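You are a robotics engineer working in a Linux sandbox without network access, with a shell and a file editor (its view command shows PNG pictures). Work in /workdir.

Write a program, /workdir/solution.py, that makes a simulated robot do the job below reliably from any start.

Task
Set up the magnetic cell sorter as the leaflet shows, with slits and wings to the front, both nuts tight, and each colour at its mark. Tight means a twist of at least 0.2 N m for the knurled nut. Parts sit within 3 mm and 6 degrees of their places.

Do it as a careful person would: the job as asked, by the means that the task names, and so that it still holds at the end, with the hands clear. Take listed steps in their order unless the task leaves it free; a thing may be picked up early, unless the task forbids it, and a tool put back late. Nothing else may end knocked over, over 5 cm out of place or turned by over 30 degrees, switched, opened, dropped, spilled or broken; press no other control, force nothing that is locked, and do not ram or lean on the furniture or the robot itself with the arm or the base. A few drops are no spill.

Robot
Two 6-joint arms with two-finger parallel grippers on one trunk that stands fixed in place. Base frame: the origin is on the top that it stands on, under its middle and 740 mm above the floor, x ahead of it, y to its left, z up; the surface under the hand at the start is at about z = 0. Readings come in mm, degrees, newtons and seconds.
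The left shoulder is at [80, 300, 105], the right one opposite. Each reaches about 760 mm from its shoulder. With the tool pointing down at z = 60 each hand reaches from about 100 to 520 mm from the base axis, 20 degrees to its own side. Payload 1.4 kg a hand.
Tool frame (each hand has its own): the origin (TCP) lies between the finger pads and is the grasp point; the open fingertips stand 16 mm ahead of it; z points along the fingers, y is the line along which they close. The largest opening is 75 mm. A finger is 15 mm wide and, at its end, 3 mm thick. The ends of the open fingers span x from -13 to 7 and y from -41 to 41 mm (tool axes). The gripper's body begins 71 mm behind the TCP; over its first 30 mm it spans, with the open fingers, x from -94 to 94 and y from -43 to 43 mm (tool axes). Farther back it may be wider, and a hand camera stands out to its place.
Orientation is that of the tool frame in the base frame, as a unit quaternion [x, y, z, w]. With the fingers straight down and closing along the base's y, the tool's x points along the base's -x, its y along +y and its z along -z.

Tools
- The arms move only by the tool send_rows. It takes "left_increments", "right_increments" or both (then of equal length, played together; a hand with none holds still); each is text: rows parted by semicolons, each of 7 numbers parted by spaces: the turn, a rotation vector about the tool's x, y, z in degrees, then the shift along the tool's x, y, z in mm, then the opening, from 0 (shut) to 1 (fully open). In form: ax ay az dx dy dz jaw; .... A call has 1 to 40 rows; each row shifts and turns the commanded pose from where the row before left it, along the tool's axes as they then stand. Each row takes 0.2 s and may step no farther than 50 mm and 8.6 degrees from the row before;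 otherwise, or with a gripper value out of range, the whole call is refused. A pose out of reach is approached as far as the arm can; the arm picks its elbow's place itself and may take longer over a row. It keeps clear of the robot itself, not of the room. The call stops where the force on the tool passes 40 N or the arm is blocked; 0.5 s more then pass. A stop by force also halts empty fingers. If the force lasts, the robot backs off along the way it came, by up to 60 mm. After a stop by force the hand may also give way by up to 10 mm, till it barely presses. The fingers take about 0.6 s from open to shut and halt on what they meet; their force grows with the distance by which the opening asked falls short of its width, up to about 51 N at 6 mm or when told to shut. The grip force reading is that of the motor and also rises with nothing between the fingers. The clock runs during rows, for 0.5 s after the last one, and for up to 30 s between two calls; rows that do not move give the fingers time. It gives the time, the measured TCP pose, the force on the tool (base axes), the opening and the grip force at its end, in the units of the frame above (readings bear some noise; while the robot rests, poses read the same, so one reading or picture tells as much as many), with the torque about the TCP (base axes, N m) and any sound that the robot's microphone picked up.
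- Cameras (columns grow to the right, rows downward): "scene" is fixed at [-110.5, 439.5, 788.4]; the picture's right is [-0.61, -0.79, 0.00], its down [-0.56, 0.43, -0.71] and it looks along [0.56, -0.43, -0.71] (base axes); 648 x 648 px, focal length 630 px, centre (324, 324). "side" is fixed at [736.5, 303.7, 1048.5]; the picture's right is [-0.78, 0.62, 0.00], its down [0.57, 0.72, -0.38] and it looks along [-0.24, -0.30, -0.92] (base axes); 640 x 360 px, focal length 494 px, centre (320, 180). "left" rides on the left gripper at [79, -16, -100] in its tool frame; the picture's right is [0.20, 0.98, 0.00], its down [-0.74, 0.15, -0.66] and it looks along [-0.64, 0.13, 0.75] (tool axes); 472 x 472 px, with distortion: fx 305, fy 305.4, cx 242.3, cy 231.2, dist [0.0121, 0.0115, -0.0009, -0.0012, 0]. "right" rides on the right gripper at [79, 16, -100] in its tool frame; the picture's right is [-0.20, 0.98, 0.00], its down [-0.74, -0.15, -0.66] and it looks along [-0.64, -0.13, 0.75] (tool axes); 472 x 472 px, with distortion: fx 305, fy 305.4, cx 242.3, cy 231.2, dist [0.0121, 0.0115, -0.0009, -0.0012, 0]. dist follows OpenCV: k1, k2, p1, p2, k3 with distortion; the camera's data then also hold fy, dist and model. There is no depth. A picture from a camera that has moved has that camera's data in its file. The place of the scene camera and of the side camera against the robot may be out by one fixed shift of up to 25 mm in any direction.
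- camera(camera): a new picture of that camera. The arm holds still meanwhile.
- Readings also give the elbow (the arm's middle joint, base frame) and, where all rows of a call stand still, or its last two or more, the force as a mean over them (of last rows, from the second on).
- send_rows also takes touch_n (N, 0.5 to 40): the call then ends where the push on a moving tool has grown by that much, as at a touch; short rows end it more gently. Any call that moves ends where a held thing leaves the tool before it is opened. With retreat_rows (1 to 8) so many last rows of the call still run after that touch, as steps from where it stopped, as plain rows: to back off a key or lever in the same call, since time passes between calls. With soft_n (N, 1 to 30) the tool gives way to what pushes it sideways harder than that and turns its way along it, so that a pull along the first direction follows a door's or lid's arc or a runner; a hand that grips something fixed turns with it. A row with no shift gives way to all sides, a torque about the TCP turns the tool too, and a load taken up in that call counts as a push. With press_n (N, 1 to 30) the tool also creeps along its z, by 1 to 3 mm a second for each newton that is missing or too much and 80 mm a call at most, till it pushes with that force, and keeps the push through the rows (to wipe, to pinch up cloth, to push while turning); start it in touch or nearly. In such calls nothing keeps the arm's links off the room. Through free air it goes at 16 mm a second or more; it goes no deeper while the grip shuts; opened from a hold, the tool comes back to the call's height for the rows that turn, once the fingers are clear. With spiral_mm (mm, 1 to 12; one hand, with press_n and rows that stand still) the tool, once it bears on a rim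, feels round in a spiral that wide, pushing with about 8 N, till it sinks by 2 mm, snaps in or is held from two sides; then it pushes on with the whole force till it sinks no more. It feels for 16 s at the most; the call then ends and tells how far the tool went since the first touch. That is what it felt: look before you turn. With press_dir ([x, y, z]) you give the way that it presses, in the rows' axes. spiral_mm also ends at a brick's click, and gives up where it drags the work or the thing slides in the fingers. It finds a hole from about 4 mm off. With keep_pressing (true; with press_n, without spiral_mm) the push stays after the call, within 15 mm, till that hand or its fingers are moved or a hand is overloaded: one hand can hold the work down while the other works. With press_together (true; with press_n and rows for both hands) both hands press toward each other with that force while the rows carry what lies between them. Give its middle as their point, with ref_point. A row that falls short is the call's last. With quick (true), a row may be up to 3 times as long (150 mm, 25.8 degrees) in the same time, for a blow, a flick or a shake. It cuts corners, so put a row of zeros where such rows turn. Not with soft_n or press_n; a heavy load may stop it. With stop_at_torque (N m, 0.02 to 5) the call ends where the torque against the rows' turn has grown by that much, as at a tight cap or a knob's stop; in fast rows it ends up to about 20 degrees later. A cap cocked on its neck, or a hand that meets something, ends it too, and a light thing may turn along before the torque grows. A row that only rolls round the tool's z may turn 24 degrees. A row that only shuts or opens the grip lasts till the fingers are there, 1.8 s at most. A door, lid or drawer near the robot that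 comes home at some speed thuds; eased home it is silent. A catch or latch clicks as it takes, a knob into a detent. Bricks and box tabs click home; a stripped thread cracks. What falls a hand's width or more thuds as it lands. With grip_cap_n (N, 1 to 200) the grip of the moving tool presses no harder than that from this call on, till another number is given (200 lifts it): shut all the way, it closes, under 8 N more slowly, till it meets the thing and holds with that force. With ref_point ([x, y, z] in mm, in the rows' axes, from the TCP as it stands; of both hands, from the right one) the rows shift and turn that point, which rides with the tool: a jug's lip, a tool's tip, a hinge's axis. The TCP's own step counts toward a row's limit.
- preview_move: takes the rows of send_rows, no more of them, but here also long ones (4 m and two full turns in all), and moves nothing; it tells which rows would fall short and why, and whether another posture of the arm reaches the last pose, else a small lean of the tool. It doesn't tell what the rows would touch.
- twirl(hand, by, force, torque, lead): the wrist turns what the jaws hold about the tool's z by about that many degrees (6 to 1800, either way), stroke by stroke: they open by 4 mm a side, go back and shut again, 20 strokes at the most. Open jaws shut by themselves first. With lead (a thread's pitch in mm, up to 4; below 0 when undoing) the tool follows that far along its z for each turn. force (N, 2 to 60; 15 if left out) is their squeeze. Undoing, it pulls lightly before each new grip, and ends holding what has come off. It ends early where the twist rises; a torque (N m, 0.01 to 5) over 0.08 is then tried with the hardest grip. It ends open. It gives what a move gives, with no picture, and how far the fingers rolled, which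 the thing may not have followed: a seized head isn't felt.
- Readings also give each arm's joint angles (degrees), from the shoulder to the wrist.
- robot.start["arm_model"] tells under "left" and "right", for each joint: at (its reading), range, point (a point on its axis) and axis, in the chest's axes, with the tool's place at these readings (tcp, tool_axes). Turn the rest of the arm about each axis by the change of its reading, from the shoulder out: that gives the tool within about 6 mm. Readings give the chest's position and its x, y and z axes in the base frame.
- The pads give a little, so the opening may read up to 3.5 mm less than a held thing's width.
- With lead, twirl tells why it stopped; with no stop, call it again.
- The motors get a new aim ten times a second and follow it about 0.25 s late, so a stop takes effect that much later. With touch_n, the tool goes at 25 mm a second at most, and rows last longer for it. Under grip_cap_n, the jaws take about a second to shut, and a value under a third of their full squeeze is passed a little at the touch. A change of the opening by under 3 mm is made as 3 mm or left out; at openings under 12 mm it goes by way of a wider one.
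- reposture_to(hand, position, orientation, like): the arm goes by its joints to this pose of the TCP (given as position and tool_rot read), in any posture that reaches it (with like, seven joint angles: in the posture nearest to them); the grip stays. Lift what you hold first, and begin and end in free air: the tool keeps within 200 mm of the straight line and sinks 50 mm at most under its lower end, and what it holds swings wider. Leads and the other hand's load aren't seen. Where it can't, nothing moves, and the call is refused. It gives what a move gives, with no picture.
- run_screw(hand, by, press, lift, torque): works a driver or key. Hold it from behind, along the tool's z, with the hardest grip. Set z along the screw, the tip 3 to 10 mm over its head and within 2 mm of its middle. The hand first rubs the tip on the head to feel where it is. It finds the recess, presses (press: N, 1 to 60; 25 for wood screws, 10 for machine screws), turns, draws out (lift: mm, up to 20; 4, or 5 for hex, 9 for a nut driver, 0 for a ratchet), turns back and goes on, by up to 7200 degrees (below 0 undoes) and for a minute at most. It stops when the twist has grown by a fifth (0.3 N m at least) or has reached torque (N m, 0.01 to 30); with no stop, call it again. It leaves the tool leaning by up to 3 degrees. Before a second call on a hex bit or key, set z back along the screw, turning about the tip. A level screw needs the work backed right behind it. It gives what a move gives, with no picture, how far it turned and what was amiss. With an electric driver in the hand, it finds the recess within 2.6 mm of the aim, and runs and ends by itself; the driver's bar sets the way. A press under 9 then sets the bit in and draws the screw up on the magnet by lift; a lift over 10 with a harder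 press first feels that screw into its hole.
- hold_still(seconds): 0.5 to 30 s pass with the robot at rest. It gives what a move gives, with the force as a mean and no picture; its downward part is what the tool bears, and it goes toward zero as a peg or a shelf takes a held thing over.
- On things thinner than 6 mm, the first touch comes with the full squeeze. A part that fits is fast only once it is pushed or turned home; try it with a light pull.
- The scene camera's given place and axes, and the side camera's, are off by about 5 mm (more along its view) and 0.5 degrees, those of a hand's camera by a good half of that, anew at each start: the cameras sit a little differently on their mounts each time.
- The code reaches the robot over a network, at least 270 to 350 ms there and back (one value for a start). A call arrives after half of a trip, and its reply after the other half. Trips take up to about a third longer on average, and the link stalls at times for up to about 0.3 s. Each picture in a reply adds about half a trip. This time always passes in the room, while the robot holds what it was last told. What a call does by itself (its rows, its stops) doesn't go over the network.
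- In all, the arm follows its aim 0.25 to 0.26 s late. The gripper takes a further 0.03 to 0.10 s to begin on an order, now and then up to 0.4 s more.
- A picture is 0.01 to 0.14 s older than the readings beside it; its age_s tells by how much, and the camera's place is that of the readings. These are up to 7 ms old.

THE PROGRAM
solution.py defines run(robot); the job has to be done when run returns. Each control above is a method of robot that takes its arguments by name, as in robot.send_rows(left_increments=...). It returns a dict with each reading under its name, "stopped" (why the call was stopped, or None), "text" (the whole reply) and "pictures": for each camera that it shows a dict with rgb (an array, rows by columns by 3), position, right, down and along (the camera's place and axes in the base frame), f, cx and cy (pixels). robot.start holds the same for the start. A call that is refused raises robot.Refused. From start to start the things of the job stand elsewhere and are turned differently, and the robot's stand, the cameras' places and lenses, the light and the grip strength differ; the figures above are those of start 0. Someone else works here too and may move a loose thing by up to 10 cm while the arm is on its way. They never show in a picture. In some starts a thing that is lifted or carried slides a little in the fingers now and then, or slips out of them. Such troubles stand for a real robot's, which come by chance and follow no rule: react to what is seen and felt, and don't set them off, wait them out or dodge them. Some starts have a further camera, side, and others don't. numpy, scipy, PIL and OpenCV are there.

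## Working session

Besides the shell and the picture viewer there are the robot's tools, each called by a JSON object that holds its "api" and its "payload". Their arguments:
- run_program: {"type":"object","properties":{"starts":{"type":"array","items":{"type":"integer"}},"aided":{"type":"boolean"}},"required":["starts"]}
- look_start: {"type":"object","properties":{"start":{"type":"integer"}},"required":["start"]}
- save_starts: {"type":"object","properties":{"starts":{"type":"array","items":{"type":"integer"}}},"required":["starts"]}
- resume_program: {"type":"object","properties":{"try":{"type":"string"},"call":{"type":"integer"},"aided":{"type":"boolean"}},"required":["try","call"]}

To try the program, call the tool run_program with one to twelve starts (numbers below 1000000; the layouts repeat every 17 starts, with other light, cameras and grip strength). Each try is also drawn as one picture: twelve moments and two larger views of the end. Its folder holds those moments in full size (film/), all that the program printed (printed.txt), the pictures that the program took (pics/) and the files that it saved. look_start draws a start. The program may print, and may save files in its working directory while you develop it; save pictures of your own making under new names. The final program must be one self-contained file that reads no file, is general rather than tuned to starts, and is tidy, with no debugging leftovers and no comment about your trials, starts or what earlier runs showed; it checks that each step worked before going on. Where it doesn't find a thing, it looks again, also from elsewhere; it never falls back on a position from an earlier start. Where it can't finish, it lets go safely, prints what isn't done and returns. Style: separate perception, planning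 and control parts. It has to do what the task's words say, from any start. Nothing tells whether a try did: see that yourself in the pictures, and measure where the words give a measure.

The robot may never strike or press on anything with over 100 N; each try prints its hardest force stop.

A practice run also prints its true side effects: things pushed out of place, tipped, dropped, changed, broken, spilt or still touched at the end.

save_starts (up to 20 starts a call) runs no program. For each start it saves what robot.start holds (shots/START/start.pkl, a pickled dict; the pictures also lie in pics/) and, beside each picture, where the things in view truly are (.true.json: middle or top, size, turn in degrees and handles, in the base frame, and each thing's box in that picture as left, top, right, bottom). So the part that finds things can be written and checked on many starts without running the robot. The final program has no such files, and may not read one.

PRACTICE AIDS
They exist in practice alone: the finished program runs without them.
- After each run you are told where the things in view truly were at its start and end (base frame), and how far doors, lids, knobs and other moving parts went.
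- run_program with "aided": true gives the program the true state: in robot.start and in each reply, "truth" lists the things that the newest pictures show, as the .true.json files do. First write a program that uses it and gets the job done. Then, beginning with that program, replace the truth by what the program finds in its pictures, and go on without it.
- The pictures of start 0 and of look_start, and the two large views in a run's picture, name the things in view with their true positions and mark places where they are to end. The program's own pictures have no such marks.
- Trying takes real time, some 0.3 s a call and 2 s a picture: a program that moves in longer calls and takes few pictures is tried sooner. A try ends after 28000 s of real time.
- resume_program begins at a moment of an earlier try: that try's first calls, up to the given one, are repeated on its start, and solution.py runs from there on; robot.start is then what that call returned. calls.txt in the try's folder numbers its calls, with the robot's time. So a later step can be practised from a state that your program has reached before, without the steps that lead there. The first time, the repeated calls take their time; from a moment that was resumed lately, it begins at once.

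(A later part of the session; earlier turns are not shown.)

```bash
cd /workdir; cat src/c_parts.py src/k_vantage.py; cat dev/rp.py dev/lg.sh dev/overlay.py dev/build.sh
```

```text
# ------------------------------------------------------ the sorter's parts
# Each part's frame has its origin in the middle of its underside, z up and the front toward -y.

COLOURS = ("green", "orange", "blue", "yellow")
PITCH, HOLDER_PITCH = 40.0, 44.0
HOLDER_FLOOR = {"tube": 4.0, "column": 5.0}
BASE_TOP, FRAME_TOP, SEAT_Y = 12.0, 18.4, -2.5
BAR_HOLE_Y, BAR_SLOT_Y = 10.0, -3.0
POST_X, POST_Y, POST_SHOULDER, POST_TOP = 98.0, 10.4, 112.0, 154.0
RACK_TOP, BAR_TOP, NUT_TOP, TUBE_TOP, COLUMN_TOP, STRAINER_TOP = 36.0, 30.0, 16.0, 75.0, 94.0, 28.0
COLUMN_NECK, STRAINER_NECK, TUBE_SEAT, NUT_START = 45.0, 11.3, 5.5, 148.7


def slot_x(index, pitch=PITCH):
    return (index - 1.5) * pitch


def holder_slot(kind, index):
    """Where a tube or a column stands in its holder."""
    return pose(p=(slot_x(index, HOLDER_PITCH), 0, HOLDER_FLOOR[kind]))


def stand_shape(order=COLOURS):
    s = Shape()
    s.order = order
    s.box((-117.3, -56.7, 0), (117.3, 56.7, BASE_TOP), "dark", foot=0)
    for i, colour in enumerate(order):
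        s.patch((slot_x(i) - 12.3, -48.1), (slot_x(i) + 12.3, -33.5), BASE_TOP + 0.2, colour)
    for x in (-POST_X, POST_X):
        s.drum(x, POST_Y, BASE_TOP, POST_SHOULDER, 6.9, "any", 0.5, top=0.6, foot=0)
        s.drum(x, POST_Y, POST_SHOULDER, POST_TOP, 3.9, "any", 0.5, top=0, foot=0)
    s.patch((-83.8, -26.1), (83.8, 21.2), FRAME_TOP, "light", 0.5)
    s.patch((-79.8, -22.1), (79.8, 17.2), FRAME_TOP, "dark", 0.5)
    return s


def rack_shape():
    s = Shape()
    s.box((-78.1, -18.6, 0), (78.1, 18.6, RACK_TOP), "red", trim=3)
    for i in range(4):
        s.ring(slot_x(i), 0, RACK_TOP, 6.4, "dark")
    return s


def bar_shape():
    s = Shape()
    s.box((-111.2, -17.3, 0), (111.2, 17.3, BAR_TOP), "purple")
    for x in (-POST_X, POST_X):
        s.ring(x, BAR_HOLE_Y, BAR_TOP, 4.3, "dark")
    for i in range(4):
        s.patch((slot_x(i) - 4.5, BAR_SLOT_Y - 4.5), (slot_x(i) + 4.5, BAR_SLOT_Y + 4.5), BAR_TOP, "dark", sides="xXY")
    return s


def nut_shape():
    s = Shape()
    s.drum(0, 0, 5.0, NUT_TOP, 12.7, "brass")
    s.drum(0, 0, 0, 5.0, 8.5, "brass", 0.4, top=0)
    s.ring(0, 0, NUT_TOP, 4.0, "dark")
    return s


def tube_shape(colour):
    s = Shape()
    s.drum(0, 0, 41.6, 69.3, 5.9, colour, top=0)
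    s.ring(0, 0, 69.3, 5.9, colour, front="wall", out=UP)
    s.drum(0, 0, 0, TUBE_TOP, 5.4)
    return s


def column_shape():
    s = Shape()
    s.drum(0, 0, COLUMN_NECK, COLUMN_TOP - 1.5, 7.8, "any", 0.6, top=0, foot=0.5)
    s.drum(0, 0, COLUMN_TOP - 1.5, COLUMN_TOP, 8.8)
    s.ring(0, 0, COLUMN_TOP - 1.5, 8.8, "dark", 0.6, front="wall", back=-UP, out=-UP)
    s.ring(0, 0, COLUMN_TOP, 8.8, "any", 0.4, front=UP, back="wall")
    s.drum(0, 0, 12.0, COLUMN_NECK, 3.85, "dark", top=0, foot=0)
    s.drum(0, 0, 0.0, 6.0, 1.15, "dark", top=0, foot=0)
    s.hull([(x, y, z) for x in (-1.4, 1.4) for y, z in ((0, 11), (0, COLUMN_NECK), (-19.8, COLUMN_NECK), (-19.8, 23))])
    for side in (-1, 1):
        flank, end = (side, 0, 0), (0, -1, 0)
        for front, back in ((flank, end), (end, flank)):
            s.line((1.4 * side, -19.8, 23), (1.4 * side, -19.8, COLUMN_NECK), (side, -1, 0), "any", front, back, 0.6)
    return s


def strainer_shape(colour):
    s = Shape()
    s.drum(0, 0, STRAINER_NECK, STRAINER_TOP, 10.8, colour, foot=0.5)
    s.drum(0, 0, 0, STRAINER_NECK, 5.1, colour, 0.5, top=0)
    return s


def holder_shape(y0, y1, top, holes=False):
    s = Shape()
    s.box((-87.8, y0, 0), (87.8, y1, top))
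    s.patch((-87.8, y0), (87.8, y1), top, "light")
    for i in range(4 if holes else 0):
        s.ring(slot_x(i, HOLDER_PITCH), 0, top, 6.5, "dark", 2.0)
    return s


def on_leaflet(x, up):
    """A place on the leaflet's face, from its distances along and up that face."""
    return np.array([x, 0.5 * up, 2.5 + 0.866 * up])


def leaflet_shape():
    s = Shape()
    s.STEP = 7.0
    s.hull([(x, y, z) for x in (-209, 209) for y, z in ((0, 0), (0, 2.4), (150.5, 263), (191, 0))])
    face, up, along = np.array([0, -0.866, 0.5]), np.array([0, 0.5, 0.866]), np.array([1.0, 0, 0])
    for (x0, u0), (x1, u1), tone, weight in (((-209, 0), (209, 301), "light", 0.7), ((72, 15), (193, 77), "dark", 2.0)):
        for a, b, out in (((x0, u0), (x1, u0), -up), ((x0, u1), (x1, u1), up),
                          ((x0, u0), (x0, u1), -along), ((x1, u0), (x1, u1), along)):
            s.line(on_leaflet(*a), on_leaflet(*b), out, tone, front=face, weight=weight)
    return s


# ------------------------------------------------------- the robot's shape

@lru_cache(maxsize=None)
def gripper_shape(width):
    """The gripper's solids and its fingers' outline, in the tool frame."""
    s = Shape()
    s.STEP = 1.5
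    knuckle = [(6, 0, -12), (-22, 0, -12), (6, 7.7, -12), (-22, 7.7, -12)]
    tip = knuckle + [(6, 0, 15.3), (-7.5, 0, 15.3), (6, 3, 15.3), (-7.5, 3, 15.3)]
    root = knuckle + [(7, 23, -48), (9, 25, -70), (9, 3, -70), (-64, 3, -70), (-64, 25, -70)]
    for side in (-1, 1):
        at = lambda *points: (np.array(points, float) + (0, width / 2, 0)) * (1, side, 1)
        out = np.array([0.0, side, 0.0])
        s.hull(at(*tip))
        s.hull(at(*root))
        s.line(*at((5.58, 2.84, 15.13), (5.49, 7.66, -11.75)), out, "dark", trim=2)
        s.line(*at((5.49, 7.66, -11.75), (5.95, 21.13, -45)), out, "dark", trim=4)
        s.line(*at((-7.03, -0.28, 15.13), (-57.6, 2.64, -42)), -out, "dark", trim=4)
        s.line(*at((5.58, 0.9, 15.13), (5.58, 1.8, 15.13)), UP, "dark", weight=3, trim=0)
    s.box((-87, -max(45, width / 2 + 33), -90), (5, max(45, width / 2 + 33), -62))
    s.drum(-44, 0, -166, -90, 31)
    return s


@lru_cache(maxsize=None)
def trunk_shape():
    s = Shape()
    s.drum(0, 0, 0, 45, 60)
    s.box((-160, -45, 0), (40, 45, 700))
    for y in (-300, 300):
        s.box((22, y - 102, 0), (98, y + 102, 6))
    return s


def limb_shape(kin, q):
    """The arm from its foot to the wrist, generously."""
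    shoulder, elbow, pitch, yaw, T = kin.chain(q)
    joints = [kin.root * (1, 1, 0), shoulder, elbow, pitch, yaw, apply(T, (-kin.CRANK, 0, -130))]
    ball = 48.0 * unit([(x, y, z) for x in (-1, 0, 1) for y in (-1, 0, 1) for z in (-1, 0, 1) if (x + y + z) % 2])
    s = Shape()
    for a, b in zip(joints, joints[1:]):
        s.hull(np.vstack([a + ball, b + ball]))
    return s


# ------------------------------------------- planning: where to look and to wait

RESTS = np.array([(swing, *bend, 90.0, 0.0) for swing in range(-90, 46, 15)
                  for bend in ((-15, 80, 85), (-8, 42, 85), (-20, 60, 85))])
SWEEP = np.array([(-70, -5, 77, 83, 51, 87), (-40, -5, 77, 83, 51, 87), (0, -20, 90, 85, 55, 87), (20, 20, 50, 85, 51, 87),
                  (45, -5, 77, 83, 51, 87), (30, -15, 80, 85, 90, 0), (45, -5, 77, 83, 129, -87),
                  (80, -15, 90, 85, 129, -87)], float)
OUTLOOKS = np.array(list(product(range(-75, 76, 15), range(-30, 61, 10), range(-90, 91, 30))), float)


def apart(world, hand, postures, others):
    """For each posture of the other arm, its least distance from this arm in any of some postures."""
    arm, other = world.arms[hand], world.arms[other_than(hand)]
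    mine = apply(arm.foot, arm.kin.spheres(postures)[0])
    theirs = apply(other.foot, other.kin.spheres(others)[0])[..., 4:, :]
    return Room.between(theirs, other.kin.RADII[4:], mine.reshape(-1, 3), np.tile(arm.kin.RADII, len(mine)))


def waiting_postures(world, room, hand, theirs, cargo=None):
    """Where an arm can wait while the other one takes some postures, best first."""
    arm = world.arms[hand]
    gap, distance = room.clearance(hand, RESTS, arm.width, cargo, alone=True), apart(world, other_than(hand), theirs, RESTS)
    cost = (np.abs(RESTS[:, 0] + 15.0) / 60.0 + np.abs(RESTS - arm.q).max(1) / 150.0 + np.abs(RESTS[:, 1] + 15.0) / 30.0
            + 0.3 * (Room.FAR - gap) + 0.05 * np.maximum(140.0 - distance, 0.0))
    return RESTS[np.argsort(cost)[:4]]


def vantage(world, room, hand, point, distance, used=(), beside=15.0):
    """(cost, posture, direction) from which a hand's camera sees a point, unlike the directions used; or None.

    What stands within `beside` of the point is taken to be the thing that is looked at.
    """
    arm = world.arms[hand]
    swerve, tilt, roll = OUTLOOKS.T
    R = np.tile(tool_rot(np.angle(planar(point) - arm.root(), deg=True) + swerve, tilt) @ axis_rot(2, roll), (3, 1, 1))
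    far = distance * np.repeat([1.0, 1.3, 1.7], len(tilt))
    ray = R @ unit((-0.3, 0.0, 0.95))
    q, slack = arm.kin.inverse(inv(arm.foot) @ pose(R, point - far[:, None] * ray - R @ arm.mount[:3, 3]))
    sight = point - np.linspace(beside, distance, 40)[:, None] * ray[:, None]
    hidden = (room.height[room.cell(sight)] > sight[..., 2]).any(1)
    alike = np.max([ray @ direction for direction in used] or [np.zeros(len(ray))], 0)
    cost = (2.0 * far / distance + Router.length(arm.q, q) / 700.0 + 5.0 * hidden + 12.0 * np.maximum(alike - 0.75, 0.0)
            + 3.0 * np.maximum(ray[:, 2] + 0.6, 0.0) + np.where(slack > 5.0, 0.0, np.inf))
    order = np.argsort(cost)[:min(np.isfinite(cost).sum(), 150)]
    if len(order):
        free = order[room.clearance(hand, q[order], 75.0, alone=world.held_by(other_than(hand)) is None) > 19.0]
        if len(free):
            return cost[free[0]], q[free[0]], ray[free[0]]
    return None


def best_stroke(world, nut):
    """(hand, grip, first heading, last heading) of the longest stroke on a nut that sits on its post."""
    room, place = Room(world, [world.bar, nut]), apply(world.stand.pose(), (*nut.local[:2, 3], NUT_START))
    grips, found = grips_for(nut, np.eye(4)), []
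    for hand, arm in world.arms.items():
        for grip, cost in zip(*grips):
            first, last = longest_stroke(arm, place, grip, room)
            found.append((min(first - last, 140.0) - 20.0 * cost, (hand, grip, first, last)))
    return max(found, key=lambda option: option[0])[1]
"""replay tools: exec this; R(run) -> replies; job=replay(run,upto,frm) re-runs the program offline on the recorded replies"""
import sys,pickle,json,os,glob,time
for f in sorted(glob.glob('/workdir/src/[a-y]_*.py'))+['/workdir/dev/overlay.py']: exec(compile(open(f).read(),f,'exec'))
np.set_printoptions(precision=2,suppress=True,linewidth=200);sys.path.insert(0,'/workdir/dev')
from mont import mont
exec(open('/workdir/dev/plan.py').read())
P=builtins.print
def rdir(run): return glob.glob('/workdir/runs/'+run)[0] if '*' in run else '/workdir/runs/'+run
def R(run):
    d=rdir(run);L=[];f=open(d+'/replies.pkl','rb')
    try:
        while True: L.append(pickle.load(f))
    except EOFError: pass
    base=int(open(d+'/resumed.txt').read().split('/st')[-1][:-4]) if os.path.exists(d+'/resumed.txt') else 0
    pics=sorted(glob.glob(d+'/pics/*.png'),key=lambda p:int(os.path.basename(p).split('_')[0]));cams=[k for k,e in enumerate(L) if e[0]=='camera']
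    assert len(pics)>=len(cams),(len(pics),len(cams))
    for k,p in zip(cams,pics[len(pics)-len(cams):]):
        c=L[k][1]['camera'];assert p.endswith(c+'.png');L[k][2]['file']=p
    return {base+k:e for k,e in enumerate(L)}
def with_rgb(e):
    name,kw,r=e
    if name=='start': return dict(r,pictures={c:dict(p,rgb=cv2.imdecode(p['rgb'],1)) for c,p in r['pictures'].items()})
    if name=='camera': return dict(r,pictures={kw['camera']:dict(r['pictures'][kw['camera']],rgb=cv2.imread(r['file'])[...,::-1].copy())})
    return r
class Halt(BaseException): pass
class Player:
    class Refused(Exception): pass
    def __init__(s,L,n,upto): s.L,s.n,s.upto=L,n,upto;s.start=with_rgb(L[min(L)])
    def __getattr__(s,name):
        def call(**kw):
            s.n+=1
            if s.n>s.upto or s.n not in s.L: raise Halt()
            e=s.L[s.n]
            if e[0]!=name or e[1].get('camera')!=kw.get('camera'): P('diverged at',s.n,name,e[0]);raise Halt()
            if 'refused' in e[2]: raise s.Refused(e[2]['refused'])
            return with_rgb(e)
        return call
VIEWS={}
wrapm(Driver,'picture',after=lambda s,v,c:VIEWS.__setitem__(TAP.n,v))
def state(run,upto):
    n=max([k for k in (int(os.path.basename(p)[2:-4]) for p in glob.glob(rdir(run)+'/st*.pkl')) if k<upto],default=0)
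    return n,loads(rdir(run)+'/st%d.pkl'%n) if n else None
def replay(run,upto,frm=None,log=False):
    global TAP,JOB
    L=R(run);n=0 if frm==0 else max([k for k in (int(os.path.basename(p)[2:-4]) for p in glob.glob(rdir(run)+'/st*.pkl')) if k<(frm or upto-1)+1],default=0)
    TAP=Tap(Player(L,n,upto),False);TAP.record=False;TAP.n=n;VIEWS.clear()
    if log: TAP.log=sys.stdout
    try:
        if n: JOB=loads(rdir(run)+'/st%d.pkl'%n);JOB.drive.robot=TAP;JOB.work()
        else: _run(TAP)
    except Halt: pass
    return JOB
def shown(w,v,things,scale=2,crop=True):
    """picture with the believed outline (magenta) and matched points (green: fits, red: not)"""
    w.recall(v);im=cv2.resize(v.picture.rgb.clip(0,255).astype(np.uint8)[...,::-1],None,fx=scale,fy=scale,interpolation=cv2.INTER_CUBIC);sc=w.screens(v);txt=[];U=[]
    for t in things:
        f=w.fit(v,t,sc);txt.append('%s q%.2f n%.0f sh%.2f w%.0f su%.0f'%(t.name,f.quality,f.count,f.share,f.weight.sum(),f.surprise))
        if hasattr(f,'residual') and len(f.residual)==len(f.points):
            for p in v.picture.project(apply(f.start,f.points[:,:3])): cv2.circle(im,tuple(((p+.5)*scale).astype(int).tolist()),0,(255,0,255),-1)
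            for p,r,u in zip(f.uv,f.residual,f.used): cv2.circle(im,tuple(((p+.5)*scale).astype(int).tolist()),1,(0,255,0) if abs(r)<1 and u>.5 else (0,0,255),-1)
            U.append(f.uv)
    if crop and U:
        U=np.vstack(U)*scale;c=(U.min(0)+U.max(0))/2;h=max(np.ptp(U,axis=0).max()/2+25,60);im=cv2.getRectSubPix(im,(int(2*h),int(2*h)),tuple(c.tolist()))
    im=cv2.resize(im,(420,int(420*im.shape[0]/im.shape[1])),interpolation=cv2.INTER_AREA)
    for k,s in enumerate(txt): cv2.putText(im,s,(3,34+14*k),0,.42,(0,255,255),1,cv2.LINE_AA)
    return im
#!/bin/bash
# dev/lg.sh run from upto : log lines between calls
awk -v a=$2 -v b=$3 '{n=substr($1,2)+0; if(n>=a&&n<=b) print}' /workdir/runs/$1/log.txt | cut -c1-${4:-190}


# ================= development overlay (not part of the program) =================
import pickle, io, zlib, builtins, traceback, time as _time, os
class P_(pickle.Pickler):
    def persistent_id(s,o):
        if isinstance(o,Tap): return 'TAP'
        return o.__name__ if isinstance(o,type) and globals().get(o.__name__) is o else None
class U_(pickle.Unpickler):
    def persistent_load(s,n): return globals()[n]
def dumps(o):
    b=io.BytesIO();P_(b).dump(o);return zlib.compress(b.getvalue(),1)
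def loads(f): return U_(io.BytesIO(zlib.decompress(open(f,'rb').read()))).load()
TAP=None
class Tap:
    def __init__(s,robot,record=True):
        s.robot,s.start,s.Refused,s.n,s.t,s.truth=robot,robot.start,robot.Refused,0,robot.start['time_s'],None
        s.log=open('log.txt' if record else os.devnull,'w',buffering=1);s.rec=open('replies.pkl' if record else os.devnull,'wb');s.keep('start',{},robot.start)
    def keep(s,name,kw,r):
        if 'pictures' in r: r=dict(r,pictures={c:dict(p,rgb=cv2.imencode('.png',np.asarray(p['rgb']))[1] if name=='start' else None) for c,p in r['pictures'].items()})
        pickle.dump((name,kw,r),s.rec);s.rec.flush()
    def __getattr__(s,name):
        def call(**kw):
            try: r=getattr(s.robot,name)(**kw)
            except s.Refused as e: s.keep(name,kw,{'refused':str(e)});s.n+=1;note('REFUSED',name,e);raise
            s.n+=1;s.t=r.get('time_s',s.t);s.keep(name,kw,r)
            if r.get('truth'): s.truth=r['truth']
            if r.get('stopped') or 'out of reach' in r.get('text',''): note('STOP',r.get('stopped') or 'out of reach')
            if 'sound' in r.get('text','').lower(): note('SOUND',[l for l in r['text'].split('\n') if 'sound' in l.lower()])
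            return r
        return call
def note(*a): builtins.print('[%d %.0fs]'%(TAP.n,TAP.t),*a,file=TAP.log)
def print(*a):
    note('>>',*a)
    if not str(a[0]).startswith(('Taking','Tight','Laying','Drawing','Moving','Setting')): builtins.print('[%d]'%TAP.n,*a)
def _f(v,n=1): return '('+' '.join('%.*f'%(n,x) for x in np.ravel(v))+')'
NAMES={'stand':'sorter stand','rack':'collecting rack','bar':'magnet bar','tube':'collecting tube','column':'separation column','strainer':'cell strainer','nut':'knurled nut'}
def versus(t):
    T=TAP.truth;T=T['things'] if isinstance(T,dict) else T
    c=[x for x in T or () if x['name']==NAMES.get(t.kind)]
    if not c or not t.known: return ''
    m=t.middle();x=min(c,key=lambda x:np.linalg.norm(m-x['centre']))
    return 'err%s'%_f(m-x['centre'],0)+('' if t.kind in('tube','nut','strainer') else ' yaw %.0f'%wrap(yaw_of(t.pose())-x['yaw']))+(' TILT %d'%x['tilt'] if x['tilt']>3 else '')
def wrapm(cls,name,before=None,after=None):
    f=getattr(cls,name)
    def g(s,*a,**k):
        if before: before(s,*a,**k)
        r=f(s,*a,**k)
        if after: after(s,r,*a,**k)
        return r
    setattr(cls,name,g)
def _look(s,v,cam):
    w=s.world;h=[t for t in w.things if t.parent in w.arms.values()] or [t for t in [JOB.handler.touched] if t]
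    note('  look',cam,'seen',sum(x is True for x in v.verdict.values()),'missed',[t.name for t,x in v.verdict.items() if x is False],'|',*['%s %s %s'%(t.name,v.verdict.get(t),versus(t)) for t in h+[w.stand]*(w.stand not in h)],*[_f(t.local[:3,3]) for t in h if t.known and (t.held or t.kind=='nut')])
wrapm(Scout,'look',after=_look)
def _tilt(T): return np.degrees(np.arccos(np.clip(-T[2,2],-1,1)))
wrapm(Handler,'grasp',before=lambda s,h,t,g,*a,**k:note(' grasp',h,t.name,_f(t.middle(),0),'tilt %.0f'%_tilt(t.pose()@g),'grip',_f(g[:3,3],0),'q',_f(s.drive.joints(h,t.pose()@g),0)))
wrapm(Handler,'shut',after=lambda s,r,h,w,f:note('  shut %.1f'%s.world.arms[h].width))
wrapm(Handler,'lay',before=lambda s,h,t,p:note(' lay',t.name,_f(p[:2,3],0),'yaw %.0f'%yaw_of(p)))
wrapm(Handler,'lower',after=lambda s,r,h,t,p,d:note('  lower',r,_f(untwist(inv(p)@t.pose())),'F',_f(s.drive.reply[h+'_wrist_force'],0),'q',_f(s.world.arms[h].q,0)))
wrapm(Handler,'tow',before=lambda s,t:note(' tow',t.hand,t.post,_f(t.track[0][:2,3],0),'%.0f'%yaw_of(t.track[0]),'->',_f(t.track[-1][:2,3],0),'%.0f'%yaw_of(t.track[-1])))
wrapm(Handler,'drag',after=lambda s,r,h,T:note('  drag miss',_f(s.drive.miss(h,T[-1])),'F',_f(s.drive.reply[h+'_wrist_force'],0)))
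wrapm(Handler,'rake',before=lambda s,t,p:note(' rake',p.hand,t.name,'gripped' if p.gripped else 'tip','tilt %.0f'%_tilt(p.tools[0]),_f(p.track[0][:2,3],0),'%.0f'%yaw_of(p.track[0]),'->',_f(p.track[-1][:2,3],0),'%.0f'%yaw_of(p.track[-1])))
wrapm(Driver,'settle',after=lambda s,r,h,T,point=(0,0,0),*a,**k:None if r else note('  unsettled',_f(s.miss(h,T,point))))
wrapm(Scout,'locate',after=lambda s,r,t,*a:note(' locate',t.name,r,*((_f(t.pose()[:3,3],0),'yaw %.0f up %.2f'%(yaw_of(t.pose()),t.pose()[2,2]),versus(t)) if t.known else ())))
wrapm(Tightener,'wrench',after=lambda s,r,h,*a:note('  wrench',r,'%.2f'%s.torque(h)))
wrapm(Mover,'travel',after=lambda s,r,h,q:None if r else note('  no way',h,_f(s.world.arms[h].q,0),_f(q,0)))
def _survey(s,r):
    note('survey: unknown',[t.name for t in s.world.things if not t.known],*['%s %s'%(t.name,versus(t)) for t in (s.world.stand,s.world.rack,s.world.bar)],'lying',[t.name for t in s.world.known() if t.pose()[2,2]<.7])
wrapm(Scout,'survey',after=_survey)
def _save(s,*a):
    if TAP.record and TAP.n!=getattr(s,'saved',None):
        s.saved=TAP.n;s.drive.reply={k:v for k,v in s.drive.reply.items() if k!='pictures'};open('st%d.pkl'%TAP.n,'wb').write(dumps(s))
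wrapm(Job,'step',before=_save)
_Job_init=Job.__init__
def _init(s,robot):
    global JOB
    JOB=s;_Job_init(s,robot)
Job.__init__=_init
_run=run
def run(robot,record=True):
    global TAP,JOB
    TAP=Tap(robot,record);TAP.record=record;t0=_time.process_time()
    try:
        if robot.start['time_s']>0:
            f=open('/workdir/dev/resume.txt').read().split();JOB=loads(f[0]);TAP.n=JOB.saved;JOB.drive.robot=TAP;open('resumed.txt','w').write(f[0]) if record else 0
            JOB.MOST_STEPS=int(f[1]) if len(f)>1 else 160
            JOB.work()
            if len(f)<2: JOB.finish()
        else: _run(TAP)
    except Exception:
        if not record: raise
        note(traceback.format_exc());builtins.print(traceback.format_exc()[-700:])
    builtins.print('calls',TAP.n,'time %.0f cpu %.0f'%(TAP.t,_time.process_time()-t0))
#!/bin/bash
cd /workdir; cat src/[a-z]_*.py > solution.py; [ "$1" = final ] || cat dev/overlay.py >> solution.py; python -c "import ast;ast.parse(open('solution.py').read())" && echo built
```

```bash
cd /workdir; cat src/f_find.py
```

```text
# ------------------------------------------------ perception: finding things

class Finder:
    """Finds things anywhere on the table, from views whose cameras are roughly known."""

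    REGION = np.array([[-120.0, -760.0], [1000.0, 560.0]])
    MIDDLE = {"tube": 55.5, "strainer": 18.0, "nut": 10.0}
    PRINTS = {"red": ((135, 209), (0, 116), (-134, 27), (1, 218), (-133, 118), (134, 115), (0, 34)),
              "purple": ((135, 48), (-133, 151), (1, 61))}

    def __init__(self, world):
        self.world = world

    @staticmethod
    def on_level(view, uv, z):
        """Where the rays of pixels meet a level plane; far away for those that do not."""
        d = view.picture.rays(uv) @ view.T[:3, :3].T
        return view.T[:3, 3] + d * (z - view.T[2, 3]) / np.minimum(d[..., 2:], -1e-3)

    def patches(self, view, colour, z, least, most):
        """Middles of the patches of a colour that would measure least to most mm across at a height."""
        found = []
        for blob in view.picture.blobs(colour, 0.25, 5):
            uv = (blob.min(0) + blob.max(0)) / 2
            p = self.on_level(view, uv, z)
            size = np.ptp(blob, axis=0).max() * apply(inv(view.T), p)[2] / view.picture.f[0]
            if least < size < most and self.inside(p):
                found.append(p)
        return found

    def inside(self, p):
        return bool((p[:2] > self.REGION[0]).all() and (p[:2] < self.REGION[1]).all())

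    # -- large things, each from one view

    def beam_guesses(self, view, thing):
        colour, length, top = ("red", 158.0, RACK_TOP) if thing.kind == "rack" else ("purple", 224.0, BAR_TOP)
        for blob in view.picture.blobs(colour, 0.25, 80):
            points = self.on_level(view, blob[::len(blob) // 1500 + 1], 0.7 * top)[:, :2]
            (x, y), (a, b), yaw = cv2.minAreaRect(points.astype(np.float32))
            a, b, yaw = (a, b, yaw) if a > b else (b, a, yaw + 90)
            if 0.5 * length < a < 1.2 * length + 50 and 22 < b < 110 and self.inside(np.array([x, y])):
                for along in (0,) if a > length - 8 else (-(length - a) / 2, (length - a) / 2):
                    for turn in (0, 180) if thing.kind == "bar" else (0,):
                        yield flat_pose(x, y, yaw) @ flat_pose(along, 0, turn), thing.shape

    def stand_guesses(self, view):
        """The four marks lie in a row; they also tell the order of the colours."""
        marks = [(c, p) for c in COLOURS for p in self.patches(view, c, BASE_TOP, 9, 36)]
        for first, a in marks:
            for last, b in marks:
                if first != last and abs(np.linalg.norm(b - a) - 3 * PITCH) < 18:
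                    between = [[c for c, p in marks if np.linalg.norm(p - a - (b - a) * k / 3) < 8] for k in (1, 2)]
                    if all(between) and len({first, last, between[0][0], between[1][0]}) == 4:
                        row = flat_pose(*(a + b)[:2] / 2, np.degrees(np.arctan2(*(b - a)[1::-1])))
                        yield row @ pose(p=(0, 40.8, 0)), stand_shape((first, between[0][0], between[1][0], last))

    def large(self, view, thing, screens):
        """The best match for the stand, the rack or the bar anywhere in a view, or None."""
        best, own = None, thing.shape
        for guess, thing.shape in list(self.stand_guesses(view) if thing.kind == "stand" else self.beam_guesses(view, thing)):
            fit = self.world.fit(view, thing, screens, guess, resting(5, 3))
            if fit.quality > 0.62 and fit.count > 30 and (best is None or fit.score() > best.score()):
                best = fit
        thing.shape = own
        return best

    # -- other things, from several views

    def judge(self, thing, guess, sigma, views, most=6):
        """Refine a guessed pose over the nearest views; gives the mean quality, the pose and the fits."""
        turn = adjoint(pose(guess[:3, :3].T))
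        S, fits = turn @ np.diag(np.square(sigma, dtype=float)) @ turn.T, []
        middle = apply(guess, thing.shape.ball()[0])
        for view in sorted(views, key=lambda v: np.linalg.norm(v.T[:3, 3] - middle) / v.picture.f[0]):
            A = inv(view.T) @ guess
            if len(fits) < most and view.picture.sees(apply(A, thing.shape.ball()[0]), -40):
                fit = Fit(view.picture, thing.shape, A, S + np.diag([0.5] * 3 + [0] * 3),
                          self.world.shown(view, thing, view.screens))
                if fit.share > 0.45:
                    fits.append(fit)
                    if fit.quality > 0.5:
                        guess = view.T @ fit.A
                        S = S @ np.linalg.inv(np.eye(6) + 0.3 * fit.likelihood()[0] @ S)
        return (sum(f.quality for f in fits) / (len(fits) + 0.3)), guess, fits

    def spots(self, views, colour, z, size):
        """Places at a height where the views agree on a small patch of a colour, best first."""
        seen = [[p for p in self.patches(v, colour, z, 0.35 * size, 1.7 * size)
                 if self.world.clear(v.picture, v.screens, apply(inv(v.T), p[None]))[0]] for v in views]
        ranked = []
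        for p in [p for some in seen for p in some]:
            near = [min(some, key=lambda s: np.linalg.norm(s - p)) if some else None for some in seen]
            agree = [q is not None and np.linalg.norm(q - p) < 9 for q in near]
            against = sum(self.world.clear(v.picture, v.screens, apply(inv(v.T), p[None]))[0]
                          for v, yes in zip(views, agree) if not yes)
            ranked.append((sum(agree) - 0.5 * against, np.mean([q for q, yes in zip(near, agree) if yes], 0)))
        best = []
        for score, p in sorted(ranked, key=lambda r: -r[0]):
            if score > 0 and all(np.linalg.norm(p - q) > 14 for q in best):
                best.append(p)
        return best

    def postures(self, thing, views, foot=0.0, lying=True):
        """(quality, pose) for the places where a small coloured thing may stand or lie, best first."""
        colour, middle = thing.colour or "brass", self.MIDDLE[thing.kind]
        radius = thing.shape.drums[0][4]
        found = []
        for p in self.spots(views, colour, foot + middle, 27)[:5]:
            quality, T, _ = self.judge(thing, pose(p=(p[0], p[1], foot)), resting(3, 0.1), views)
            found.append((quality, levelled(T, foot)))
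        if lying:
            for p in self.spots(views, colour, radius, 27)[:5]:
                tries = [flat_pose(p[0], p[1], yaw, radius) @ pose(axis_rot(1, 90)) @ pose(p=(0, 0, -middle))
                         for yaw in range(0, 360, 30)]
                T = max((self.judge(thing, T, (3, 3, 0.2, 0.3, 0.3, 12), views, 2)[:2] for T in tries), key=lambda r: r[0])[1]
                quality, T, _ = self.judge(thing, T, (2, 2, 0.3, 1, 1, 6), views)
                found.append((quality - (0.15 if thing.kind == "nut" else 0.03), T))
        return sorted(found, key=lambda r: -r[0])

    def slab_guesses(self, thing, views, count=4):
        """Poses where the views, laid onto the height of a holder's top, show a light oblong of its size."""
        cell, (lo, hi) = 4.0, (thing.shape.corners.min(0), thing.shape.corners.max(0))
        grid = np.stack(np.meshgrid(*[np.arange(a, b, cell) for a, b in self.REGION.T], [hi[2]], indexing="ij"), -1)[:, :, 0]
        total, shown = np.zeros((2,) + grid.shape[:2], np.float32), np.full(grid.shape[:2], 1.0, np.float32)
        for view in views:
            X = apply(inv(view.T), grid)
            ok = self.world.clear(view.picture, view.screens, X[::3, ::3].reshape(-1, 3)).reshape(X[::3, ::3].shape[:2])
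            ok = cv2.erode(np.kron(ok, np.ones((3, 3), np.uint8))[:len(X), :X.shape[1]], np.ones((5, 5)))
            light = cv2.GaussianBlur(view.picture.sample(view.picture.project(X).clip(-9, 9999)).min(-1), (0, 0), 0.7)
            slope = np.array(np.gradient(light))
            total += ok * slope / (np.hypot(*slope) + 8.0)
            shown += ok
        slope, rim = total / shown, thing.shape.points[thing.shape.points[:, 11] > 0]
        found, half = [], int(hi[0] / cell) + 4
        for yaw in range(0, 180, 3):
            R = axis_rot(2, yaw)
            at = ((rim[:, :3] - (lo + hi) / 2) @ R.T / cell).round().astype(int) + half
            kernels = np.zeros((2, 2 * half + 1, 2 * half + 1), np.float32)
            for k in (0, 1):
                np.add.at(kernels[k], (at[:, 0], at[:, 1]), -(rim[:, 6:9] @ R.T)[:, k])
            score = sum(cv2.filter2D(slope[k], -1, kernels[k]) for k in (0, 1))
            for _ in range(3):
                i, j = np.unravel_index(score.argmax(), score.shape)
                found.append((score[i, j], flat_pose(*grid[i, j, :2], yaw)))
                score[max(i - 8, 0):i + 9, max(j - 8, 0):j + 9] = 0
        best = []
        for _, T in sorted(found, key=lambda r: -r[0]):
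            if len(best) < count and all(np.linalg.norm(T[:3, 3] - B[:3, 3]) > 25 for B in best):
                best.append(T)
        return [T @ pose(p=-(lo + hi) / 2 * (1, 1, 0)) for T in best]

    def leaflet_guesses(self, views, count=4):
        """Poses that lay the leaflet's red and purple drawings onto patches of these colours."""
        marks = {colour: np.array([on_leaflet(*at) for at in places]) for colour, places in self.PRINTS.items()}
        turns, guesses = axis_rot(2, np.arange(0, 360, 6)), []
        for colour, points in marks.items():
            for point in points[:3]:
                for p in self.spots(views, colour, point[2], 40)[:4]:
                    guesses.append(pose(turns, (p - turns @ point) * (1, 1, 0)))
        if not guesses:
            return []
        guesses, score = np.concatenate(guesses), 0
        for view in views:
            A = inv(view.T) @ guesses
            facing = inv(A)[:, 1, 3] < 0.58 * inv(A)[:, 2, 3] - 50
            for colour, points in marks.items():
                apart = cv2.distanceTransform((~view.picture.mask(colour, 0.2)).astype(np.uint8), cv2.DIST_L2, 3)
                X = carry(A, points)
                miss = view.picture.sample(view.picture.project(X).clip(-9, 9999), apart) * X[..., 2] / view.picture.f[0]
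                score = score + (view.picture.sees(X) * facing[:, None] * (np.exp(-(miss / 12) ** 2) - 0.3)).sum(1)
        return guesses[np.argsort(-score)[:count]]

    # -- the whole table

    def settle(self, views):
        for view in views:
            self.world.recall(view)
            view.screens = self.world.screens(view)

    def track_large(self, view):
        """Find or follow the stand, the bar and the rack, and with them correct the view's camera."""
        world, seen = self.world, False
        for thing in (world.stand, world.bar, world.rack):
            if world.observe(view, [thing]).get(thing):
                seen = True
                continue
            fit = self.large(view, thing, world.screens(view))
            if fit is None:
                continue
            if not thing.known:
                T = view.T @ fit.A
                thing.shape = fit.shape
                thing.put(None, levelled(T), resting(60, 20))
            if world.plausible(view, thing, fit):
                world.accept(view, thing, fit)
                seen = True
        return seen

    def find_small(self, things, views):
        """Give each of these tubes, strainers and nuts the best place that nothing else has taken."""
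        offers = []
        for thing in things:
            thing.local = None
        self.settle(views)
        for key in {(t.kind, t.colour) for t in things}:
            alike = [t for t in things if (t.kind, t.colour) == key]
            foot = HOLDER_FLOOR.get(key[0], 0.0)
            offers += [(quality, T, alike) for quality, T in self.postures(alike[0], views, foot)]
        for quality, T, alike in sorted(offers, key=lambda offer: -offer[0]):
            thing = next((t for t in alike if not t.known), None)
            if thing is not None and quality > 0.5:
                middle = apply(T, (0, 0, self.MIDDLE[thing.kind]))
                if all(t.shape.distance(apply(inv(t.pose()), middle)) > 3 for t in self.world.known()
                       if t.small or thing.kind != "tube"):
                    thing.put(None, T, resting(2, 0.1) if T[2, 2] > 0.7 else (2, 2, 0.5, 2, 2, 5))

    def find_fixture(self, thing, guesses, views, sigma, least=0.6):
        rough = [self.judge(thing, T, sigma, views, 3)[:2] for T in guesses]
        fine = [self.judge(thing, T, resting(2, 1), views, 8) for _, T in sorted(rough, key=lambda r: -r[0])[:4]]
        quality, T, _ = max(fine, key=lambda r: r[0], default=(0, None, None))
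        if quality > least:
            thing.put(None, levelled(T), resting(2, 1))
            self.settle(views)

    def find_columns(self, views):
        """The columns stand off the middle of their holder, which tells its front."""
        holder, columns = self.world.column_holder, self.world.columns
        self.find_fixture(holder, self.slab_guesses(holder, views), views, resting(3, 2))
        if holder.known:
            ways = (holder.local, holder.local @ flat_pose(0, 2 * holder.shape.ball()[0][1], 180))
            merit = [sum(self.judge(columns[0], T @ holder_slot("column", i), resting(0.7, 0.1), views, 8)[0]
                         for i in range(4)) for T in ways]
            holder.put(None, ways[np.argmax(merit)], resting(2, 1))
            for i, column in enumerate(columns):
                column.put(holder, holder_slot("column", i), (0.3, 0.3, 0.1, 0.4, 0.4, 1.5))

    def find_tubes(self, views):
        """Find the holder, by its tubes if they show well, and tell which colour stands in which hole."""
        holder, tubes = self.world.tube_holder, self.world.tubes
        at = np.array([p[:2] for t in tubes for p in self.spots(views, t.colour, HOLDER_FLOOR["tube"] + self.MIDDLE["tube"], 27)[:1]])
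        guesses = self.slab_guesses(holder, views)
        if len(at) == 4:
            along = np.linalg.svd(at - at.mean(0))[2][0]
            guesses.append(flat_pose(*at.mean(0), np.degrees(np.arctan2(along[1], along[0]))))
        best = (2.0, None, None)
        for guess in guesses:
            quality, T, _ = self.judge(holder, guess, resting(3, 2), views, 8)
            if quality > 0.3:
                merit = np.array([[self.colour_share(t, T @ holder_slot("tube", i), views) for i in range(4)] for t in tubes])
                rows, holes = linear_sum_assignment(-merit)
                best = max(best, (quality + merit[rows, holes].sum(), T, holes), key=lambda r: r[0])
        if best[1] is not None:
            holder.put(None, levelled(best[1]), resting(2, 1))
            for tube, hole in zip(tubes, best[2]):
                tube.put(holder, holder_slot("tube", hole), (0.3, 0.3, 0.1, 0.7, 0.7, 0.1))

    def colour_share(self, thing, T, views):
        """In what share of the views that show it the middle of a thing has its colour."""
        hits = []
        for view in views:
            X = apply(inv(view.T) @ T, [(0, 0, self.MIDDLE[thing.kind])])
            if self.world.clear(view.picture, view.screens, X, thing)[0]:
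                x, y = view.picture.project(X)[0].round().astype(int)
                hits.append(view.picture.mask(thing.colour, 0.2)[y - 2:y + 3, x - 2:x + 3].any())
        return sum(hits) / (len(hits) + 0.3)

    def find_rest(self, views):
        world = self.world
        self.settle(views)
        if not world.leaflet.known:
            self.find_fixture(world.leaflet, self.leaflet_guesses(views), views, resting(7, 4), 0.45)
        if not world.column_holder.known:
            self.find_columns(views)
        if not world.tube_holder.known:
            self.find_tubes(views)
        if not world.spare_holder.known:
            self.settle(views)
            self.find_fixture(world.spare_holder, self.slab_guesses(world.spare_holder, views), views, resting(3, 2))
        self.find_small([t for t in world.tubes + world.strainers + world.nuts if not t.known], views)

    def build(self, views):
        """Work out the cameras' errors and the places of all things from the views of a survey."""
        world = self.world
        for view in views:
            world.recall(view)
            world.sight_fingers(view)
        waiting = sorted(views, key=lambda v: v.name in HANDS)
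        for _ in range(2):
            waiting = [view for view in waiting if not self.track_large(view)]
        self.find_rest(views)
        for camera in world.cameras.values():
            camera.forget()
        for thing in world.known():
            if thing.parent is None and thing.local[2, 2] > 0.7:
                thing.put(None, thing.local, resting(8, 3))
        for view in views:
            world.recall(view)
            world.sight_fingers(view)
        for things in ([world.stand, world.bar, world.rack, world.column_holder, world.tube_holder, world.spare_holder],
                       world.tubes + world.strainers + world.nuts):
            for view in views:
                world.observe(view, things)
        self.chart(views)

    def chart(self, views):
        """The table reaches at least round the things, and between their extremes as far as it looks bare."""
        world = self.world
        self.settle(views)
        for thing in world.known():
            corners = apply(thing.pose(), thing.shape.corners)
            world.claim(corners, 5.0 if thing is world.leaflet else 90.0)
            world.table = np.vstack([world.table, corners])
        lo, hi = world.table.min(0), world.table.max(0)
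        grid = np.stack(np.meshgrid(np.arange(lo[0], hi[0], 20.0), np.arange(lo[1], hi[1], 20.0), [0.0]), -1).reshape(-1, 3)
        points, votes = grid[:, None] + 25.0 * axis_rot(2, [0, 90, 180, 270])[:, :, 0], 0
        for view in views:
            X = apply(inv(view.T), points)
            rgb = view.picture.sample(view.picture.project(X).clip(-9, 9999)) / Picture.GREY
            bare = (np.abs(rgb.mean(-1) - 1.0) < 0.3) & (np.ptp(rgb, axis=-1) < 0.1)
            votes = votes + world.clear(view.picture, view.screens, X.reshape(-1, 3)).reshape(bare.shape) * np.where(bare, 1, -1)
        world.table = np.vstack([world.table, grid[(votes > 0).all(1)]])
        world.table = world.table[ConvexHull(world.table[:, :2]).vertices]
        world.claim(world.table, 5.0)

    # -- things that have moved

    def votes(self, thing, views):
        """In how many more of the views a thing shows at its believed place than is missed there."""
        verdicts = []
        for view in views:
            self.world.recall(view)
            verdicts.append(self.world.verdict(view, thing, self.world.fit(view, thing, self.world.screens(view))))
        return verdicts.count(True) - verdicts.count(False)

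    def recognise(self, thing, views, guesses):
        """Whether a thing shows where it is believed to be or, if it is lost, at one of these (support, pose) pairs."""
        if thing.known:
            return self.votes(thing, views) > 0
        for support, local in guesses:
            thing.put(support, local, SEATED if support else resting(2.0, 2.0))
            if self.votes(thing, views) > 0:
                return True
        thing.parent = thing.local = None
        return False

    def find_large(self, thing, views):
        found = []
        for view in views:
            self.world.recall(view)
            fit = self.large(view, thing, view.screens)
            found += [(fit.score(), view.T @ fit.A, fit.shape)] if fit else []
        if found:
            _, T, thing.shape = max(found, key=lambda r: r[0])
            thing.put(None, levelled(T), resting(4, 2))

    def find_holder(self, holder, views):
        """Find a holder that has been pushed; it is taken to have turned by less than a right angle."""
        before, middle = holder.local, holder.shape.ball()[0]
        guesses = [T for T in self.slab_guesses(holder, views, 8) if np.linalg.norm(T[:3, 3] - before[:3, 3]) < 130.0]
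        guesses = [T if T[:3, 0] @ before[:3, 0] > 0 else T @ flat_pose(0, 2 * middle[1], 180) for T in guesses]
        self.find_fixture(holder, guesses, views, resting(3, 2))

    def seek(self, thing, views):
        """Search the views for a thing; gives whether it was found. If not, the belief stays as it was."""
        world, parent, local = self.world, thing.parent, thing.local
        before = thing.pose() if thing.known else None
        self.settle(views)
        if thing.kind in ("stand", "rack", "bar"):
            self.find_large(thing, views)
        elif before is None and thing.kind not in ("strainer", "nut"):
            self.find_rest(views)
        elif thing.kind in self.MIDDLE:
            self.find_small([thing], views)
        elif thing.kind.endswith("holder"):
            self.find_holder(thing, views)
        if thing.known and thing.local is not local:
            for view in views:
                world.observe(view, [thing])
            if self.votes(thing, views) > 0:
                if parent is not None and np.abs(thing.pose()[:3, 2:] - before[:3, 2:]).max() < 3.0:
                    thing.put(parent, local, SEATED)
                thing.seated, thing.misses = thing.seated and thing.parent is not None, 0
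                return True
        if local is None:
            thing.local = None
        else:
            thing.put(parent, local, SEATED if parent else resting(1.0, 0.5))
        return False
```

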